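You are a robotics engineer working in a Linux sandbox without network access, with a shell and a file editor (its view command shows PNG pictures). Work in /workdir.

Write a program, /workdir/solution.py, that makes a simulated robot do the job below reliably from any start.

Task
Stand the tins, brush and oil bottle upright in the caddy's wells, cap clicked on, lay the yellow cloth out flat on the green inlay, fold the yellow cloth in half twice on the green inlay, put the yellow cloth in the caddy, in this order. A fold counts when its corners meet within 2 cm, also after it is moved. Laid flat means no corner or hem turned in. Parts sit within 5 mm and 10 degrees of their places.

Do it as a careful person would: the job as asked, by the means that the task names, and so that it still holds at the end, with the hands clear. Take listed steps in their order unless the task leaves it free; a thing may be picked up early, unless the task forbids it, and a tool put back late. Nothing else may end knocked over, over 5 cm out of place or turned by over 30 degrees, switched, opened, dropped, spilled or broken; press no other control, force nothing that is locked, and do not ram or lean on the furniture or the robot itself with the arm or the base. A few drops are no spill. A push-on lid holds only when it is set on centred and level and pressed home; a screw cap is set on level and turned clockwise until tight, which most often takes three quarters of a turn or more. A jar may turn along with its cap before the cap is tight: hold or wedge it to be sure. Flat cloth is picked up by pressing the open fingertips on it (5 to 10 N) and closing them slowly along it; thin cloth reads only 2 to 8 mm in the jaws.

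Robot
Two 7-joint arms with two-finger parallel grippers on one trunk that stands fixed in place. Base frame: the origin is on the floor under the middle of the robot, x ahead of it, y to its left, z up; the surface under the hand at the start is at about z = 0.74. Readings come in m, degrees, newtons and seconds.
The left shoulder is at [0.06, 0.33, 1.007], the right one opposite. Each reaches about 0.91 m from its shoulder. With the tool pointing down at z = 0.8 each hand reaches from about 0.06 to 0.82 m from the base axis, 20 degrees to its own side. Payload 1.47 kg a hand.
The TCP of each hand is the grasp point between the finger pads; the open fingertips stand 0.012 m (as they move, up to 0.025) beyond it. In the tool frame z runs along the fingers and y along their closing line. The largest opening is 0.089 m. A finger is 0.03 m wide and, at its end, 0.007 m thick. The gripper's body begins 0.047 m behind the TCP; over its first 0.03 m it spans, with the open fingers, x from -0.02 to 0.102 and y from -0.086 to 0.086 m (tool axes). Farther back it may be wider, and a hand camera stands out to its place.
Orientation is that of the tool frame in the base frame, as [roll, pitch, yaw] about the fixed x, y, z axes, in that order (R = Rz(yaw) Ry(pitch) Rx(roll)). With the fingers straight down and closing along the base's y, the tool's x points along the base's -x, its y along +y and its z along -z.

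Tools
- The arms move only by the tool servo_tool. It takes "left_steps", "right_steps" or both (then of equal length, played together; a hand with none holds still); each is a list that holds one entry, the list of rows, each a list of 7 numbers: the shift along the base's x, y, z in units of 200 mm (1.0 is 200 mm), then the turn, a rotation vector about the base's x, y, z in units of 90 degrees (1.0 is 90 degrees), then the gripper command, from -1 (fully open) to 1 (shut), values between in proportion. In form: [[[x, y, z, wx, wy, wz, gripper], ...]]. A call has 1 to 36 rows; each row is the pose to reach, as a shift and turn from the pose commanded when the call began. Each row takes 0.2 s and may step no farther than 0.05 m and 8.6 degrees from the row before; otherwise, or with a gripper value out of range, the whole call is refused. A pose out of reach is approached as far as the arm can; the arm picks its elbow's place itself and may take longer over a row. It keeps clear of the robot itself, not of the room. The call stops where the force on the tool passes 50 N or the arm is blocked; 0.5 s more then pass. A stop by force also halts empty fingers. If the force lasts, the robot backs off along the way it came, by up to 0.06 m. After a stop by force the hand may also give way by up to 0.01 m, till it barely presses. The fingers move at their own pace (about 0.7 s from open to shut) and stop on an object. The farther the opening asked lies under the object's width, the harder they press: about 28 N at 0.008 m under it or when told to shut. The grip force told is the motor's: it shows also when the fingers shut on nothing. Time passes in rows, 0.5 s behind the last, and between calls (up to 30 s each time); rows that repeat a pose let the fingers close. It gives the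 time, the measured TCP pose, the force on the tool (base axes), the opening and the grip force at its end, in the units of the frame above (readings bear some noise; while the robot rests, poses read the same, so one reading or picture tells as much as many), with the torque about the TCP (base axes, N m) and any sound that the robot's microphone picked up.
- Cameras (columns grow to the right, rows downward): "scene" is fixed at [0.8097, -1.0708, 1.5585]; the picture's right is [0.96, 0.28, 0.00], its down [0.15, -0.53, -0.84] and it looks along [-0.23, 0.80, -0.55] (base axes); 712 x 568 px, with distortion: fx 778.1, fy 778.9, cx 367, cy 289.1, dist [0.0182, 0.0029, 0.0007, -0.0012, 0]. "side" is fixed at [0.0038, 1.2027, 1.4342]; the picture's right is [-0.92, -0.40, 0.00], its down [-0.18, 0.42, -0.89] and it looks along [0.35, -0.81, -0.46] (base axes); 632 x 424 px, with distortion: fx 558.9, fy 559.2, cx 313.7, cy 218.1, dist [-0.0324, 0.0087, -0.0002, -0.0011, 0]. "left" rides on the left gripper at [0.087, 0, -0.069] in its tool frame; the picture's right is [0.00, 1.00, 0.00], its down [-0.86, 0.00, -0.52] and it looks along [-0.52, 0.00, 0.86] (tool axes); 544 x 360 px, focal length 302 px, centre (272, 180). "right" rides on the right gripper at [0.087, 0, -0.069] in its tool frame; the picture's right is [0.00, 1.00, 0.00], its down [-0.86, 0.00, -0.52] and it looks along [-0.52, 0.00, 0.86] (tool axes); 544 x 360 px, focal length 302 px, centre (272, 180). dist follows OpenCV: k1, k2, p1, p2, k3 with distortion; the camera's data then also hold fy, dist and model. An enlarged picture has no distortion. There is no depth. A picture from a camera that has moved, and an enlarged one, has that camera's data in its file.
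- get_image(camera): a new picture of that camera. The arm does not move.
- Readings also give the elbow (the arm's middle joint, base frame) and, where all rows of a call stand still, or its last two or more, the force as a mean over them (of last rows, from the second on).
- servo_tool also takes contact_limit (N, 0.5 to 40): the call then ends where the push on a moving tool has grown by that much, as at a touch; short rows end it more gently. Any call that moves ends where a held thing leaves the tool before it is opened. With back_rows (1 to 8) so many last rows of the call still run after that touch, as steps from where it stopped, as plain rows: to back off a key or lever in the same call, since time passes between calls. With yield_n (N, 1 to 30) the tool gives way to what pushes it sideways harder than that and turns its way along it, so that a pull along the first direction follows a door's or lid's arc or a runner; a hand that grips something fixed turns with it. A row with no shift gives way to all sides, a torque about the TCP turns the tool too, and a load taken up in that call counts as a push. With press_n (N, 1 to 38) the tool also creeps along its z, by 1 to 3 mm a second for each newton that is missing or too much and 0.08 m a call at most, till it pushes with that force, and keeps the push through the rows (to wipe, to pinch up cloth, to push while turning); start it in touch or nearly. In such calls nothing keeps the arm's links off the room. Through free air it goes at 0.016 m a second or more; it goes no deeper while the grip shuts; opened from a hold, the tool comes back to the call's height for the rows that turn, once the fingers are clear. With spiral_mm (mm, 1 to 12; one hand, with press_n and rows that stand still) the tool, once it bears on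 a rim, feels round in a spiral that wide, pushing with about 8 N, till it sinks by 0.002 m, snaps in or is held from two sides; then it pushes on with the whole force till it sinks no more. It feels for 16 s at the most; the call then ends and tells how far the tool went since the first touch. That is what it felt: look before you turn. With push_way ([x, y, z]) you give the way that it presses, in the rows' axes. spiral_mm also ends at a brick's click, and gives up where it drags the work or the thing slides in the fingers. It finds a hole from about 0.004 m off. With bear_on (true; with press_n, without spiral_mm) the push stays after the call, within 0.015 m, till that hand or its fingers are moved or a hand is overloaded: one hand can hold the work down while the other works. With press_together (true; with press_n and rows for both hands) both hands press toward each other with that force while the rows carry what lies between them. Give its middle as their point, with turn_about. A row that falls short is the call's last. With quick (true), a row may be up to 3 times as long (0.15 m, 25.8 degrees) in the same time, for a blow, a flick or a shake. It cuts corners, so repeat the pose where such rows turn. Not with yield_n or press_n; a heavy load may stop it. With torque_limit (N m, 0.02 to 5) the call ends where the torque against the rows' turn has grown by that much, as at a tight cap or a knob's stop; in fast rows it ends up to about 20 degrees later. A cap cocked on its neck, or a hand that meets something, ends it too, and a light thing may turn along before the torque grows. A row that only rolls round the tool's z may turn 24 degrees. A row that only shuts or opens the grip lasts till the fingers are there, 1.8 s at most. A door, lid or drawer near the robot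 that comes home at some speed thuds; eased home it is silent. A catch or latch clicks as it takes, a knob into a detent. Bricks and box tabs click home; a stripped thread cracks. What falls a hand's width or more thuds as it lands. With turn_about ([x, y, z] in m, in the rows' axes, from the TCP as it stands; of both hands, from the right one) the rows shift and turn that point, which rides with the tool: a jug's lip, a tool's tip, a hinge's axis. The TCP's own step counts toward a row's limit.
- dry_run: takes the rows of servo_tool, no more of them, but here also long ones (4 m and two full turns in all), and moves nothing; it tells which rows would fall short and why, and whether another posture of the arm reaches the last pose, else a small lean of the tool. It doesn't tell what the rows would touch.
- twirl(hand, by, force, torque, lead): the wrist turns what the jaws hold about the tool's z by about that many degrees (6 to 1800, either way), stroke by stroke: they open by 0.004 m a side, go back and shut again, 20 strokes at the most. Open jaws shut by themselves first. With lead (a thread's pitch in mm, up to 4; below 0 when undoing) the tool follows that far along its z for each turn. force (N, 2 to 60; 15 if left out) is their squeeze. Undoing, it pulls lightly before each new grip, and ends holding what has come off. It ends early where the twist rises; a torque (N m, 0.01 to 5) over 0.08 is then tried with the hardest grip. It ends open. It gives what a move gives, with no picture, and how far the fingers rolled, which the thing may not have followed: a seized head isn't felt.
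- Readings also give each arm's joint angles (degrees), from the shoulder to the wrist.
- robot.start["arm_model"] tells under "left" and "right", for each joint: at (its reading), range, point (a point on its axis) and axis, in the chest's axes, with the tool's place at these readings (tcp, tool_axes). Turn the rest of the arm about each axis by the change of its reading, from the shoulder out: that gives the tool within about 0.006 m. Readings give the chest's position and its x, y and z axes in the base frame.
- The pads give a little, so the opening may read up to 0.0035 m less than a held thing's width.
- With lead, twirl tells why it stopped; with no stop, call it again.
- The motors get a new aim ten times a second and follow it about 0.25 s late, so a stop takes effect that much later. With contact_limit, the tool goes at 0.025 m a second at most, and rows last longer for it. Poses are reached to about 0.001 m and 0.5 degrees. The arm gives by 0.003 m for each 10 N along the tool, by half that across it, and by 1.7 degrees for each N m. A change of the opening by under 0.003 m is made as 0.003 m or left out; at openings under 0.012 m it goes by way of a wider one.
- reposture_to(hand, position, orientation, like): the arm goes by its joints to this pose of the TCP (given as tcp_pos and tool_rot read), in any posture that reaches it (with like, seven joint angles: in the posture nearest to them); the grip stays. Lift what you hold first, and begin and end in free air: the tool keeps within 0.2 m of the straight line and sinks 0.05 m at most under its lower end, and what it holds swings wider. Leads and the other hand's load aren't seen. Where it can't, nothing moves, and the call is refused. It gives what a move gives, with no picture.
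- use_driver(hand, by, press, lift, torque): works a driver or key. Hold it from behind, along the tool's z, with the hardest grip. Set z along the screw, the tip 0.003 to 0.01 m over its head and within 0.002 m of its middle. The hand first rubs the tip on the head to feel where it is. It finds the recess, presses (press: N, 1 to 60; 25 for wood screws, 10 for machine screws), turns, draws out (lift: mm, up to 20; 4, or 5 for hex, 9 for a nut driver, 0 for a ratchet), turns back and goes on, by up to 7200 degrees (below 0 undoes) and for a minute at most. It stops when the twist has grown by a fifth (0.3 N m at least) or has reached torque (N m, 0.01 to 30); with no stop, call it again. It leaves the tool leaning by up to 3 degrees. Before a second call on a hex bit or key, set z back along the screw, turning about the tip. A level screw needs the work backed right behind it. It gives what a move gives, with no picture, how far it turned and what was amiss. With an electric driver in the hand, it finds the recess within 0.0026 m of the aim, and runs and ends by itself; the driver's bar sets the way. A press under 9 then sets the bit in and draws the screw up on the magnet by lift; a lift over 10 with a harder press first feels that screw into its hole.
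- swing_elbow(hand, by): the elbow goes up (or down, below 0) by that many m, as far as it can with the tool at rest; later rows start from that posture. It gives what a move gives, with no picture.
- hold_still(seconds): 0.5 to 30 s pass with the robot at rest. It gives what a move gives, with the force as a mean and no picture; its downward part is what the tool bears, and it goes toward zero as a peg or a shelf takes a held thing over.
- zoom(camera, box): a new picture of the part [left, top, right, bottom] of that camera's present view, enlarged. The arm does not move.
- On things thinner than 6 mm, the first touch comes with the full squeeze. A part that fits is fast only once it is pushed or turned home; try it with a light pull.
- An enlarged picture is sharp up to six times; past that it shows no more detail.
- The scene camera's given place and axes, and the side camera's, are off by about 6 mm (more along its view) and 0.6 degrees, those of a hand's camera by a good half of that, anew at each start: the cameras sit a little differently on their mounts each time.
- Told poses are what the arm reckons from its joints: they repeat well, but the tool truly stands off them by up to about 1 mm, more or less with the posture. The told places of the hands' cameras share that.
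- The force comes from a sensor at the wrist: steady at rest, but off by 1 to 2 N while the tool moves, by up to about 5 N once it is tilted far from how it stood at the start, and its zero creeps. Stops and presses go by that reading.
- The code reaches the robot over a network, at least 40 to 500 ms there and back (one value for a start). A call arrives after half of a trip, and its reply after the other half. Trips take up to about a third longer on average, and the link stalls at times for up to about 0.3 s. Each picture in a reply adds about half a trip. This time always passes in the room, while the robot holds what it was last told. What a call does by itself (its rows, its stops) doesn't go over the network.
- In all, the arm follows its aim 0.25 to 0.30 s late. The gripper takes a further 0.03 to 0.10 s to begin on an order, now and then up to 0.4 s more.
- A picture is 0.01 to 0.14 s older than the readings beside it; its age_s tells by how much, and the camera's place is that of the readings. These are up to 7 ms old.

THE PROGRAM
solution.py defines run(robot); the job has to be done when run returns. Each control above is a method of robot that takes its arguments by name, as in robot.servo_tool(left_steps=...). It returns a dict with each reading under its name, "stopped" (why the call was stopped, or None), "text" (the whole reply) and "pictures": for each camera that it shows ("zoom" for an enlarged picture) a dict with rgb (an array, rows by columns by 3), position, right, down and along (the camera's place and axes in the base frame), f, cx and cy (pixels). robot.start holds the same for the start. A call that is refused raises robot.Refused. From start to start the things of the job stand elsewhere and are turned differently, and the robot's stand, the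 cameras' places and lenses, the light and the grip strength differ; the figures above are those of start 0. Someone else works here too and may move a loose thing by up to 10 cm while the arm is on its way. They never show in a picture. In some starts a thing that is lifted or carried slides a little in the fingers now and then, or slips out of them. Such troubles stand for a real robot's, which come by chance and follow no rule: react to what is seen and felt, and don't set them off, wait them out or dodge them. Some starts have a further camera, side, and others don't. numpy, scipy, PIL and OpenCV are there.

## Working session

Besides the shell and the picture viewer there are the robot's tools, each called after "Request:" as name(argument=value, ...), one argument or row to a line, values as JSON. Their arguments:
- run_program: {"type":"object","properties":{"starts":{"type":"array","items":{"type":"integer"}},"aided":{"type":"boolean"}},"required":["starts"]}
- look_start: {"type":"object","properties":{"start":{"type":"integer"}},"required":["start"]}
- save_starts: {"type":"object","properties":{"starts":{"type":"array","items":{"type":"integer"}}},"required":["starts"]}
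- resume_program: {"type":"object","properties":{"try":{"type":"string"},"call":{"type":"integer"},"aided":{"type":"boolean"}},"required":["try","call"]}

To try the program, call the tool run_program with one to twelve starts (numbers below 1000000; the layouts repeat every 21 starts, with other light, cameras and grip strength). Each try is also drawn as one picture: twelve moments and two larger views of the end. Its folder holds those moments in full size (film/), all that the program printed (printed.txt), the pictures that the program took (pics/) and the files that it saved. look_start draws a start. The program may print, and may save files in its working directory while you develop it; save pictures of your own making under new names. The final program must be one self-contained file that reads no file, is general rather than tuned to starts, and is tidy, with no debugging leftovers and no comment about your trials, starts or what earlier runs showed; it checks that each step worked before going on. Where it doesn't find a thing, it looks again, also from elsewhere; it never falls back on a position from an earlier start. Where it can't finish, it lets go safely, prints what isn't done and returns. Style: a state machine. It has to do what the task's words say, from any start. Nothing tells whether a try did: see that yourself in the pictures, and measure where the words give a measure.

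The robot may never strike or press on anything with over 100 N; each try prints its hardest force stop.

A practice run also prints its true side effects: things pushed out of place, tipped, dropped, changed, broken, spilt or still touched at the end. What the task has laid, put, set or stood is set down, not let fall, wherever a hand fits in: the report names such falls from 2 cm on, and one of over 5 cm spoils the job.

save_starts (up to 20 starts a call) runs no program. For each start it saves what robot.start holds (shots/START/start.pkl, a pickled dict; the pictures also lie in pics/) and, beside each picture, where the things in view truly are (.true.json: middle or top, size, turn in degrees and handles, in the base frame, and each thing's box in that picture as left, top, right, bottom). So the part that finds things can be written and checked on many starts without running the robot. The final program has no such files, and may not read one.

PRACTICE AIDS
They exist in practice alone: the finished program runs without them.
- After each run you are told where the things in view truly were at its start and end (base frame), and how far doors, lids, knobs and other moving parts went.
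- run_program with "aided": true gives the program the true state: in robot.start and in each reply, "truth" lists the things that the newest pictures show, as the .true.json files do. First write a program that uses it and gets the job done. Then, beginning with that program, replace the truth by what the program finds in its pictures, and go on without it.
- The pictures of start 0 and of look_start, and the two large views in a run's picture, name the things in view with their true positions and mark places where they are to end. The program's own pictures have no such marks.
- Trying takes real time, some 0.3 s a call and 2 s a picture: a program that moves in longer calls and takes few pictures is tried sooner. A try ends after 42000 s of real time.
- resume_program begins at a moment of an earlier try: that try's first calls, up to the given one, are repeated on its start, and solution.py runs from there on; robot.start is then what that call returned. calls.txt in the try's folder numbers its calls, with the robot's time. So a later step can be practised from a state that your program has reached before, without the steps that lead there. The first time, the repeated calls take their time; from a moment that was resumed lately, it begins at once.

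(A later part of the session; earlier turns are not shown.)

```bash
cd /workdir && ls && wc -l src/*.py dev/*.py && cat src/75_folder.py
```

```text
dev
pics
runs
shots
solution.py
src
start0
   292 src/10_motion.py
   209 src/20_camera.py
    76 src/30_edges.py
   158 src/40_shapes.py
   149 src/50_room.py
   107 src/55_scout.py
   113 src/60_grips.py
   248 src/65_stower.py
   108 src/70_cloth.py
   312 src/75_folder.py
   107 src/90_job.py
   115 dev/base0.py
   122 dev/cloth1.py
    48 dev/debug.py
    34 dev/e1.py
    28 dev/e2.py
    26 dev/e3.py
    11 dev/e4.py
    21 dev/e5.py
    43 dev/e6.py
    22 dev/e7.py
    40 dev/e8.py
    17 dev/env.py
    28 dev/fitcaddy.py
    30 dev/kv.py
    15 dev/sheet.py
    12 dev/t1.py
    18 dev/t10.py
     3 dev/t11.py
    13 dev/t12.py
    39 dev/t2.py
    38 dev/t3.py
    23 dev/t4.py
    33 dev/t5.py
    31 dev/t6.py
    18 dev/t7.py
    21 dev/t8.py
     8 dev/t9.py
    25 dev/tops.py
     8 dev/truth.py
  2769 total


# ----------------------------------------------------------------------------
# Handling the cloth
# ----------------------------------------------------------------------------

# Where the cloth is pinched, and the azimuth along which the jaws had best close.
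Pinch = collections.namedtuple("Pinch", "point way opening")
P = dict(w=0.046, a=0.015, b=0.012, press=7, depth=0.06, slide=0.045, rows=6, h=0.004, mode='edge', wf=0.044, w2=0.055)


def pinching(pinch, level, face, lean):
    """The pose whose fingertips rest on both sides of the pinch's point."""
    q = pose((0, 0, 0), face, lean, pinch.opening)
    heel = -PAD * np.clip(lean / 8, -1, 1)
    q[:3] = at(pinch.point, level) - axes(q) @ [heel, 0, tip_length(pinch.opening)]
    q[:2] += 0.008 * np.clip(lean / 15, -1, 1) * heading(face) * -1
    return q


def tip_of(q):
    return q[:3] + tip_length(q[6]) * axes(q)[:, 2]


class Folder:
    def __init__(self, scout):
        self.scout, self.arms, self.eyes, self.room = scout, scout.arms, scout.eyes, scout.room
        self.inlay = None
        self.missed = []

    # Looking

    def overview(self, xy):
        view = self.scout.view_of("left", at(xy, self.room.table), 0.48, (0, -8, -16, -24), (0,))
        if view is None:
            raise Trouble("the left hand cannot look at the inlay")
        return view

    def find_inlay(self):
        for x, y in ((-0.09, 0.3), (-0.15, 0.2), (0.0, 0.35)):
            self.inlay = Inlay.find(self.overview(self.room.caddy.top[:2] + (x, y)), self.room.table)
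            if self.inlay:
                log('   inlay', self.inlay.near, self.inlay.right, self.inlay.left, len(self.inlay.others), TRUTH.get('green inlayT'))
                return
        raise Trouble("the inlay was not found")

    def look(self, tag=''):
        """The cloth as it lies now, from as many places as it takes to see all of it."""
        inlay, level = self.inlay, self.room.table + 0.002
        plan = Plan((inlay.near - 0.1, inlay.right - 0.3), (inlay.near + 0.62, inlay.right + 0.6), 0.001)
        self.scout.travel({"left": moved(self.arms.pose("left"), z=max(self.arms.pose("left")[2], 0.95)), "right": Scout.PARKED["right"]})
        views = []
        for x, y in ((0.16, 0.18), (0.05, 0.18), (0.3, 0.18), (0.2, -0.02)):
            views.append(self.overview((inlay.near + x, inlay.right + y)))
            sheet = Sheet.find(views, plan, level)
            if sheet and sheet.whole:
                break
        if sheet is None:
            raise Trouble("the cloth was not found")
        if len(views) == 1:
            low, high = sheet.border.min(0) - 0.015, sheet.border.max(0) + 0.015
            views.insert(0, self.eyes.zoom("left", views[0], np.array([at(low, level), at(high, level)])))
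            sheet = Sheet.find(views, plan, level) or sheet
        logcloth(tag); keep(tag, [bare(v) for v in views], (inlay.near, inlay.right))
        log('   sheet', round(sheet.area, 4), sheet.size.round(3), (sheet.box - [inlay.near, inlay.right]).round(3).tolist(), [round(c.sharp, 1) for c in sheet.tips])
        return sheet

    def snap(self, tag):
        v = self.eyes.look('scene')
        pts = np.array([[self.inlay.near + x, self.inlay.right + y, z] for x in (-0.1, 0.42) for y in (0, 0.38) for z in (0.7, 1.1)])
        keep('s_' + tag, [bare(v)], (self.inlay.near, self.inlay.right)); logcloth(tag)
        log('      tips', [tip_of(self.arms.pose(h)).round(4).tolist() for h in HANDS], [self.arms.width(h) for h in HANDS])

    # Pinching and letting go

    def stances(self, hand, pinch, turn=0.0, square=False):
        """Poses for a pinch with their costs, cheapest first; the hand has to be free to turn on by `turn`."""
        found, out = [], outward(hand, pinch.point)
        for off, side in itertools.product((0,) if square else (0, 15, -15, 30, -30, 45, -45, 60, -60, 75, -75), (90, -90)):
            face = out + wrap(pinch.way + off + side - out)
            for lean in (0, 6, -6, 12, -12, 18, 24, 30, 36, 42, 48):
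                q = pinching(pinch, self.room.table, face, lean)
                if abs(face - out) < 165 and abs(face + turn - out) < 160 and in_reach(hand, q) and in_reach(hand, moved(q, 0.1 * UP)):
                    centres, radii = hand_spheres(moved(q, 0.004 * UP))
                    if min(self.room.clearance(centres, radii), self.inlay.clearance(centres, radii)) > 0.0035:
                        found.append((abs(off) / 25 + abs(lean) / 20 + abs(face + turn / 2 - out) / 300, q))
        return sorted(found, key=lambda f: f[0])[:30]

    def pair(self, pinches, turn=0.0, square=False):
        """The best poses for two pinches, {hand: pinch}, that keep the arms apart: (cost, {hand: pose})."""
        options = [[(cost, q, arm_spheres(h, q)) for cost, q in self.stances(h, pinches[h], turn, square)] for h in HANDS]
        best = (np.inf, None)
        for (a, left, first), (b, right, second) in sorted(itertools.product(*options), key=lambda o: o[0][0] + o[1][0]):
            if a + b >= best[0]:
                break
            gap = gap_between(first, second)
            cost = a + b + 20 * max(0, 0.04 - gap)
            if gap > 0.015 and cost < best[0]:
                best = (cost, {"left": left, "right": right})
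        return best

    def holds(self, hand):
        return 0.0012 < self.arms.width(hand) < 0.02

    def pinch(self, poses):
        """Presses the open fingertips on the cloth, shuts them slowly and lifts it a little."""
        arms = self.arms
        self.scout.travel({h: moved(q, 0.03 * UP) for h, q in poses.items()})
        arms.go({h: [moved(q, 0.007 * UP)] for h, q in poses.items()}, step=0.012)
        shares_left = list(np.linspace(1, 0, P['rows'] + 1)) + [0, 0]
        arms.move({h: [moved(arms.pose(h), 0.0002 * k * UP, opening=q[6] * share) for k, share in enumerate(shares_left)]
                   for h, q in poses.items()}, press_n=P['press'], push_way=[0, 0, -1])
        w = [arms.width(h) for h in poses]
        arms.move({h: [moved(q, 0.012 * UP, opening=0), moved(q, 0.03 * UP, opening=0)] for h, q in poses.items()})
        log('   PINCH', [P[k] for k in ('w','b','h','slide')], w, [arms.width(h) for h in poses], [q[3:6].round().tolist() for q in poses.values()])
        return all(self.holds(h) for h in poses)

    def resting(self, hand, q, height, by=(0.0, 0.0), opening=0.0, level=None):
        """The pose with its tips shifted, and its lowest point at a height over the table."""
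        level = (level or self.room.table) + height
        q = moved(by_tip(hand, at(tip_of(q)[:2] + by, level + 0.003), q[3], q[4:6]), opening=opening)
        return moved(q, UP * (level - lowest(q)))

    def let_go(self, outwards, height, slide, level=None):
        """Opens the jaws just over the table and strokes the pinched bit outward with them."""
        arms, ways = self.arms, {}
        for h, way in outwards.items():
            q = arms.pose(h)
            stroke = [self.resting(h, q, height, share * slide * np.array(way), 0.02, level) for share in (0.33, 0.67, 1)]
            ways[h] = [moved(q, opening=0.014)] + stroke + [moved(stroke[-1], 0.05 * UP)]
        arms.move({h: way[:1] for h, way in ways.items()})
        arms.move({h: way[1:] for h, way in ways.items()})

    def set_down(self, hands=HANDS):
        """Lowers whatever the hands hold onto the inlay, where they are, and lets go."""
        self.arms.move({h: [self.resting(h, self.arms.pose(h), 0.01)] for h in hands}, step=0.02)
        self.let_go({h: (0, 0) for h in hands}, 0.01, 0)

    def jaws(self, tag, hands=HANDS):
        for h in hands:
            q = self.arms.pose(h); v = self.eyes.view(h, {**self.arms.call('zoom', camera=h, box=[181, 170, 363, 290])['pictures']['zoom']})
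            keep('j_' + tag + h[0], [bare(v)], (0, 0))

    # Spreading

    def corner_pinch(self, corner, toward):
        """A pinch in a corner that closes square to its side that leads toward another corner."""
        inward = unit(corner.sides.sum(0))
        along, other = sorted(corner.sides, key=lambda side: -side @ unit(toward - corner.tip))
        if corner.sharp > 0.5 and abs(along @ other) < 0.35:
            return Pinch(corner.tip + P['a'] * along + P['b'] * other, azimuth(across(along)), P['w'])
        return Pinch(corner.tip + 0.022 * inward, azimuth(inward), 0.046)

    def choose(self, sheet):
        """The two corners to lift, the cloth's own that end a short side if they show: their poses, and the turn."""
        options = []
        for a, b in itertools.permutations(sheet.corners, 2):
            span, line = norm(a.tip - b.tip), unit(a.tip - b.tip)
            turn = wrap(90 - azimuth(line))
            if span > 0.12 and abs(turn) < 115:
                own = min(a.sharp, b.sharp)
                edge = own * ramp(min((a.sides @ -line).max(), (b.sides @ line).max()), 0.9, 0.96)
                ahead = (sheet.middle - a.tip) @ across(line) > 0
                score = (1.5 * (a.sharp + b.sharp) + own + 5 * min(span, 0.3) - 3 * own * (span > LONG + 0.025)
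                         + edge * (1.5 + 0.7 * ahead + 2 * (abs(span - SHORT) < 0.03))
                         - sum(0.8 for p in self.missed for c in (a, b) if norm(p - c.tip) < 0.035))
                options.append((score, a, b, turn))
        best = (-np.inf, None)
        for score, a, b, turn in sorted(options, key=lambda o: -o[0])[:25]:
            if score > best[0]:
                cost, poses = self.pair({"left": self.corner_pinch(a, b.tip), "right": self.corner_pinch(b, a.tip)}, turn)
                best = max(best, (score - 0.4 * cost, (poses, turn, a, b)), key=lambda o: o[0])
        if best[1] is None:
            raise Trouble("no two corners of the cloth can be reached")
        log('   choose', round(best[0], 2), round(best[1][1]), [(c.tip.round(3).tolist(), round(c.sharp, 2)) for c in best[1][2:]])
        return best[1][:2]

    def held(self, faces, x, height, span, y=None):
        y = y or self.inlay.middle(span + 0.03)
        return {h: by_tip(h, np.array([self.inlay.near + x, y + SIDE[h] * span / 2, self.room.table + height]), faces[h])
                for h in HANDS}

    def follow(self, way, **options):
        self.arms.go({h: [poses[h] for poses in way] for h in way[0]}, **options)
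        if not all(self.holds(h) for h in way[0]):
            raise Trouble("the cloth has slipped out")

    def draw_on(self, faces, span, hang, end, height):
        """Lets the hanging cloth down before the table's edge and draws it over that onto the inlay."""
        held = functools.partial(self.held, faces, span=span)
        low = max(hang - P['depth'], 0.07)
        self.follow([held(-0.06, hang + 0.04)] + [held(-0.06, low)] * 3)
        logtips(self, 'hang')
        last = {h: self.resting(h, q, height) for h, q in held(end, 0.0).items()}
        self.follow([held(0.25 * end, 0.6 * low), held(0.7 * end, 0.045), held(end - 0.025, 0.02), last], step=0.03)

    def spread(self, sheet):
        """Lifts the cloth by two corners, pulls it taut and draws it over the table's edge onto the inlay."""
        arms, inlay = self.arms, self.inlay
        poses, turn = self.choose(sheet)
        if not self.pinch(poses):
            self.missed += [tip_of(q)[:2] for h, q in poses.items() if not self.holds(h)]
            self.set_down()
            return
        self.missed = []
        faces = {h: q[3] + turn for h, q in poses.items()}
        span = np.clip(norm(tip_of(poses["left"]) - tip_of(poses["right"])) - 0.025, 0.19, 0.38)
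        self.follow([{h: moved(arms.pose(h), 0.07 * UP) for h in HANDS}, self.held(faces, 0.15, 0.3, span), self.held(faces, 0.06, 0.44, span)])
        arms.move({h: [moved(arms.pose(h), (0, SIDE[h] * (0.48 - span) / 2, 0))] for h in HANDS}, step=0.02, contact_limit=3)
        taut = norm(tip_of(arms.pose("left")) - tip_of(arms.pose("right")))
        log('   TAUT', taut, arms.force('left'), arms.force('right'))
        self.jaws('taut')
        span = min(taut - 0.005, inlay.left - inlay.right - 0.035)
        hang = LONG - 0.022 if span < 0.32 else SHORT - 0.022 if taut < 0.41 else 0.25
        self.follow([self.held(faces, 0.06, 0.44, span), self.held(faces, -0.06, 0.44, span)])
        self.draw_on(faces, span, hang, 0.008 + max(hang, 0.29), 0.004)
        logtips(self, 'laid')
        self.let_go({h: (1, 0) for h in HANDS}, P['h'], P['slide'])

    def is_flat(self, sheet):
        tips = np.array([c.tip for c in sheet.tips])
        return (sheet.area > 0.95 * LONG * SHORT and min(c.sharp for c in sheet.tips) > 0.6
                and np.linalg.norm(tips - sheet.box, axis=1).max() < 0.02 and sheet.size[0] > sheet.size[1])

    # Folding

    def fold(self, ends, length, opening):
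        """Pinches up the cloth at both ends of a line, so that its halves hang together, and lays them down."""
        options = []
        for a, b in (ends, ends[::-1]):
            line = unit(a - b)
            turn = wrap(90 - azimuth(line))
            if abs(turn) < 115:
                pinches = {"left": Pinch(a - P['a'] * line, azimuth(across(line)), opening),
                           "right": Pinch(b + P['a'] * line, azimuth(across(line)), opening)}
                options.append((*self.pair(pinches, turn, square=True), turn))
        _, poses, turn = min(options, key=lambda o: o[0])
        if poses is None:
            raise Trouble("the line to be folded along cannot be reached")
        if not self.pinch(poses):
            self.set_down()
            return False
        logtips(self, 'pinched'); self.jaws('fold')
        tips = {h: tip_of(self.arms.pose(h)) for h in HANDS}
        span, middle, hang = norm(tips["left"] - tips["right"]), sum(tips.values()) / 2, length / 2 - opening / 2
        faces = {h: q[3] + turn for h, q in poses.items()}
        way = []
        for share in np.linspace(0, 1, 7):
            spin = turning(np.radians(share * turn) * UP)
            way.append({h: by_tip(h, at(middle + spin @ (tips[h] - middle), self.room.table + hang + 0.025), poses[h][3] + share * turn) for h in HANDS})
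        self.follow(way[:1] + way, step=0.025)
        self.snap('tent')
        held = functools.partial(self.held, faces, span=span)
        if P['mode'] == 'edge':
            self.follow([held(0.1, hang + 0.04)])
            self.draw_on(faces, span, hang, 0.025 + hang, 0.005)
            out = (1, 0)
        else:
            end = 0.04
            far = end + hang + 0.08
            self.follow([held(far, hang + 0.025)] * 3)
            lay = [held(far - 0.08 * a / 90 - hang * np.sin(np.radians(a)), 0.01 + (hang - 0.012) * np.cos(np.radians(a))) for a in (10, 25, 40, 55, 70, 82)]
            self.follow(lay + [{h: self.resting(h, q, 0.005) for h, q in held(end, 0.0).items()}], step=0.02)
            out = (-1, 0)
        logtips(self, 'folded')
        self.let_go({h: out for h in HANDS}, 0.008, 0.03)
        return True

    def fold_first(self, sheet):
        near_right, near_left, far_left, far_right = sheet.box
        return self.fold(((near_left + far_left) / 2, (near_right + far_right) / 2), LONG, P['wf'])

    def fold_second(self, sheet):
        near_right, near_left, far_left, far_right = sheet.box
        return self.fold(((near_left + near_right) / 2, (far_left + far_right) / 2), SHORT, P['w2'])

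    # Putting it away

    def stow(self, sheet):
        """Takes the folded cloth by the middle of its spine and draws it over the caddy's side into the tray."""
        arms, caddy, table = self.arms, self.room.caddy, self.room.table
        near_right, near_left, far_left, far_right = sheet.box
        near, far = (near_right + near_left) / 2, (far_right + far_left) / 2
        spine, tail = (far, near) if P['mode'] == 'edge' else (near, far)
        way = unit(tail - spine)
        turn = wrap(caddy.yaw + 90 - azimuth(way))
        self.scout.park("left")
        q = self.stances("right", Pinch(spine + 0.012 * way, azimuth(way), 0.055), turn, True)[0][1]
        if not self.pinch({"right": q}):
            self.set_down(("right",))
            return False
        self.jaws('spine', ('right',))
        face, hang = q[3] + turn, SHORT / 2 - 0.022
        start = tip_of(q)
        logtips(self, 'spine')

        def over_tray(y, height):
            return {"right": by_tip("right", caddy.tray(0, y) + height * UP, face)}

        self.follow([{"right": by_tip("right", start + at(0.35 * hang * way, 0.75 * hang), q[3])},
                     {"right": by_tip("right", start + at(0.8 * hang * way, hang + 0.06), q[3])}], step=0.03)
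        self.follow([over_tray(0.13, hang + 0.05)] + [over_tray(0.13, hang + 0.005)] * 2, step=0.03)
        self.snap('overtray')
        self.follow([over_tray(0.07, hang - 0.015), over_tray(0.0, 0.075), over_tray(-0.05, 0.035), over_tray(-0.06, 0.008)], step=0.02)
        self.snap('intray')
        self.let_go({"right": (0, 0)}, 0.008, 0.0, caddy.tray()[2])
        return True


def logtips(self, tag):
    self.arms.call('zoom', camera='scene', box=[150, 100, 550, 500]); logcloth(tag)
    log('      tips', [tip_of(self.arms.pose(h)).round(4).tolist() for h in HANDS], [self.arms.width(h) for h in HANDS])
```

```bash
cd /workdir && cat dev/e8.py dev/debug.py && cat src/70_cloth.py
```

```text
import random
def oracle(sheet):
    """truth marks the clean corners"""
    c=np.array(TRUTH['yellow cloth']['own_corners']); out=[]
    for k in sheet.corners:
        d=np.linalg.norm(c[:,:2]-k.tip,axis=1); j=d.argmin()
        ang=np.degrees(np.arccos(k.sides[0]@k.sides[1]))
        good=d[j]<0.007+0.4*(c[j,2]-0.741) and abs(ang-88)<14
        out.append(k._replace(sharp=1.0 if good else 0.45 if d[j]<0.03 else min(k.sharp,0.1)))
    sheet.__dict__['corners']=out
def run(robot):
    truth0(robot); J=Job(robot); A=J.arms; F=J.folder; J.get_ready()
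    J.scout.eyes.look('scene')
    b=TRUTH['dusting brush']; q=pinching(Pinch(np.array(b['centre'][:2]),0,0.035),0.743,b['yaw'],0)
    J.scout.travel({'right':q}); A.move({'right':[moved(q,opening=0)]*3})
    q2=pose(J.room.caddy.point(0.02,-0.122,0.035),0,0,0)
    q2=pose([J.room.caddy.top[0]+0.0,J.room.caddy.top[1]-0.165,q[2]+0.001],0,0,0)
    A.go({'right':[moved(q,(0,0,0.13),opening=0),moved(q2,(0,0,0.13)),q2,moved(q2,opening=0.025),moved(q2,(0,0,0.15),opening=0.025)]})
    J.find_inlay()
    P.update(mode=random.choice(['edge','near']),h=random.choice([0.002,0.004]))
    log('PARAMS',P)
    try:
        for k in range(8):
            sheet=F.look(f'round{k}'); flat=F.is_flat(sheet) and TRUTH['yellow cloth']['lies_open']>0.95
            if flat or k==7: break
            oracle(sheet)
            P.update(random.choice([dict(w=0.046,b=0.014),dict(w=0.05,b=0.006)]))
            F.spread(sheet)
        print('rounds',k,flat,int(_time.time()-_T0))
        if not flat: return
        for step in (F.fold_first,F.fold_second,F.stow):
            for k in range(3):
                ok=step(sheet)
                if step==F.stow and ok:
                    v=J.scout.view_of('right',J.room.caddy.tray(),0.35); logcloth('end'); keep('tray',[bare(v)],(F.inlay.near,F.inlay.right-0.35))
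                else: sheet=F.look(step.__name__)
                if ok: break
    except Trouble as e:
        print(e); log('TROUBLE',e); F.snap('trouble')
    print('end',int(_time.time()-_T0))

# ---- development only
import time as _time, pickle as _pickle
_LOG=open('log.txt','w')
def log(*a):
    print(*a,file=_LOG); _LOG.flush()
_call0=Arms.call
_N=[0]; _T0=_time.time(); TRUTH={}
def _call(self,name,**k):
    t=_time.time()
    try: r=_call0(self,name,**k)
    except Trouble as e:
        log('REFUSED',e); raise
    _N[0]+=1
    s=f'#{_N[0]} {name} t={r.get("time_s")} real{_time.time()-t:.0f}'
    if name=='servo_tool':
        s+=' '+str({a:b for a,b in k.items() if 'steps' not in a} or '')
        for h in HANDS:
            if h+'_steps' in k:
                s+=f' n{len(k[h+"_steps"][0])} {h[0].upper()}{np.round(self.pose(h)[:3],4).tolist()}{np.round(self.pose(h)[3:6]).astype(int).tolist()} F{r[h+"_wrist_force"]} w{r[h+"_width"]} g{r[h+"_finger_force"]}'
        extra=[l for l in r['text'].split('\n') if not l.startswith(('time_s','left_','right_','chest','left joints','right joints'))]
        if extra: s+=' | '+' '.join(extra)[:200]
    elif name=='dry_run': s+=' '+r['text'][:400]
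    else: s+=' '+str(k)
    if r.get('truth'):
        for x in r['truth']:
            TRUTH[x['name']+('T' if 'top' in x else '')]=x
    log(s)
    return r
Arms.call=_call
for _x in []: pass
def truth0(robot):
    for x in robot.start.get('truth',[]): TRUTH[x['name']+('T' if 'top' in x else '')]=x
def logcloth(tag=''):
    if 'yellow cloth' not in TRUTH: return None
    t=TRUTH['yellow cloth']; c=np.array(t['own_corners'])
    log('   CLOTH',tag,t['own_corners'],t['lies_open'],t['top_z'],'sides',np.round(np.linalg.norm(c-np.roll(c,-1,0),axis=1),3))
    return c

NAMES={POLISH:'polish tin',WAX:'wax tin',BOTTLE:'oil bottle',CAP:'black bottle cap',BRUSH:'dusting brush'}
def logtruth(shape,place):
    t=TRUTH.get(NAMES[shape])
    if t: log('      vs truth',np.round((place[0]-t['centre'])*1000,1),'truth',t['centre'],t['yaw'],t['tilt'])
_K=[0]
def keep(tag,*things):
    _pickle.dump((things,TRUTH.get('yellow cloth')),open(f'k{_K[0]:02d}_{tag}.pkl','wb')); log('   kept',_K[0],tag); _K[0]+=1
def bare(v):
    return {k:x for k,x in v.__dict__.items() if k not in ('tones','colours','clear')}


# ----------------------------------------------------------------------------
# Seeing the inlay and the cloth
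# ----------------------------------------------------------------------------

LONG, SHORT = 0.41, 0.3
Corner = collections.namedtuple("Corner", "tip sides sharp")


class Inlay:
    """The green inlay: its corner nearest to the robot's right, and the lane on it that is free of other things."""

    def __init__(self, near, right, left, others):
        self.near, self.right, self.left, self.others = near, right, left, others

    @classmethod
    def find(cls, view, table):
        plan = Plan((0.15, -0.5), (1.1, 0.7), 0.002)
        points = plan.points(table)
        seen = view.sees(points)
        green, yellow = (view.sample(view.colours[name], points) > 0.5 for name in ("green", "yellow"))
        found = pieces(opened(closed(green, 3), 4), 15000)
        if not found:
            return None
        edges = []
        for mask, valid in ((found[0], seen & ~yellow), (found[0].T, (seen & ~yellow).T)):
            first, lines = mask.argmax(0), np.arange(mask.shape[1])
            bordered = (first > 5) & valid[first - 5, lines]
            if bordered.sum() < 40:
                return None
            edges.append(np.percentile(first[bordered], 15) - 1.5)
        near, right = plan.place(edges)
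        ahead, aside = points[..., 0] - near, points[..., 1] - right
        lane = (ahead > 0.01) & (ahead < 0.5) & (aside > SHORT) & (aside < 0.6)
        others = points[opened(lane & seen & ~found[0] & ~closed(yellow, 3), 6)]
        return cls(near, right, others[:, 1].min(initial=right + 0.6), others[::150] + 0.02 * UP)

    def middle(self, span):
        """The y along which a cloth of this width is laid."""
        return min(self.right + 0.035 + span / 2, (self.right + self.left) / 2)

    def clearance(self, centres, radii):
        return gap_between((centres, radii), (self.others, np.full(len(self.others), 0.02))) if len(self.others) else 1.0


class Sheet:
    """The cloth as it is seen from above: its outline on the table, and the corners of that outline."""

    def __init__(self, plan, picture, mask, whole):
        self.plan, self.picture, self.mask, self.whole = plan, picture, mask, whole
        self.area = mask.sum() * plan.cell ** 2
        self.middle = plan.place(np.argwhere(mask).mean(0))
        border = ndimage.gaussian_filter1d(plan.place(outline(mask)), 1.5, axis=0, mode="wrap")
        run = np.concatenate([[0], np.cumsum(np.linalg.norm(np.roll(border, -1, 0) - border, axis=1))])
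        marks = np.arange(0, run[-1], 0.001)
        self.border = np.stack([np.interp(marks, run[:-1], c, period=run[-1]) for c in border.T], 1)

    @classmethod
    def find(cls, views, plan, level):
        """The largest yellow patch; each picture fills in what those before it do not show."""
        picture, seen = np.zeros((*plan.shape, 3), np.uint8), np.zeros(plan.shape, bool)
        for view in views:
            laid, valid = plan.lay(view, level)
            picture[valid & ~seen] = np.clip(laid * (view.grey.mean() / view.grey), 0, 255)[valid & ~seen]
            seen |= valid
        r, g, b, _ = shares(picture)
        found = pieces(opened((r - b > 0.22) & (r > g) & (r - g < 0.25) & seen, 1), 0.006 / plan.cell ** 2)
        if not found:
            return None
        mask = ndimage.binary_fill_holes(found[0])
        return cls(plan, picture, mask, not (mask & ~ndimage.binary_erosion(seen, iterations=5)).any())

    def corners(self):
        """The outline's outward bends; `sharp` (0 to 1) tells how much each is like one of the cloth's own."""
        border, found = self.border, []
        back, on = np.roll(border, 18, 0) - border, np.roll(border, -18, 0) - border
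        cosine = (back * on).sum(1) / np.linalg.norm(back, axis=1) / np.linalg.norm(on, axis=1)
        outer = self.plan.value(self.mask, border + (back + on) / 3) > 0.5
        peaks = (cosine == ndimage.maximum_filter1d(cosine, 25, mode="wrap")) & (cosine > -0.88) & outer
        for k in np.flatnonzero(peaks):
            runs = [border[(k + s * np.arange(5, 27)) % len(border)] for s in (-1, 1)]
            sides = np.array([unit(run[11:].mean(0) - run[:11].mean(0)) for run in runs])
            normals = np.array([across(side) for side in sides])
            feet = np.array([run.mean(0) for run in runs])
            tip = np.linalg.lstsq(normals, (normals * feet).sum(1), rcond=None)[0]
            angle = np.degrees(np.arccos(np.clip(sides[0] @ sides[1], -1, 1)))
            blunt = np.linalg.norm(border - tip, axis=1).min()
            sharp = ramp(angle, 120, 100) * ramp(angle, 20, 70) * ramp(blunt, 0.009, 0.004)
            found.append(Corner(tip if blunt < 0.004 else border[k], sides, float(sharp)))
        return found

    def box(self):
        """The corners of the smallest rectangle round the outline: near right, near left, far left, far right."""
        points = cv2.boxPoints(cv2.minAreaRect((1000 * self.border).astype(np.float32))) / 1000
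        return np.array(sorted(points, key=lambda p: (225 + 45 - azimuth(p - points.mean(0))) % 360), float)

    @property
    def size(self):
        """The box's lengths away from the robot and across."""
        return np.array([norm(self.box[3] - self.box[0]), norm(self.box[1] - self.box[0])])

    @property
    def tips(self):
        """The outline's corners that are nearest to those of the box."""
        return [min(self.corners, key=lambda c: norm(c.tip - p)) for p in self.box]
```

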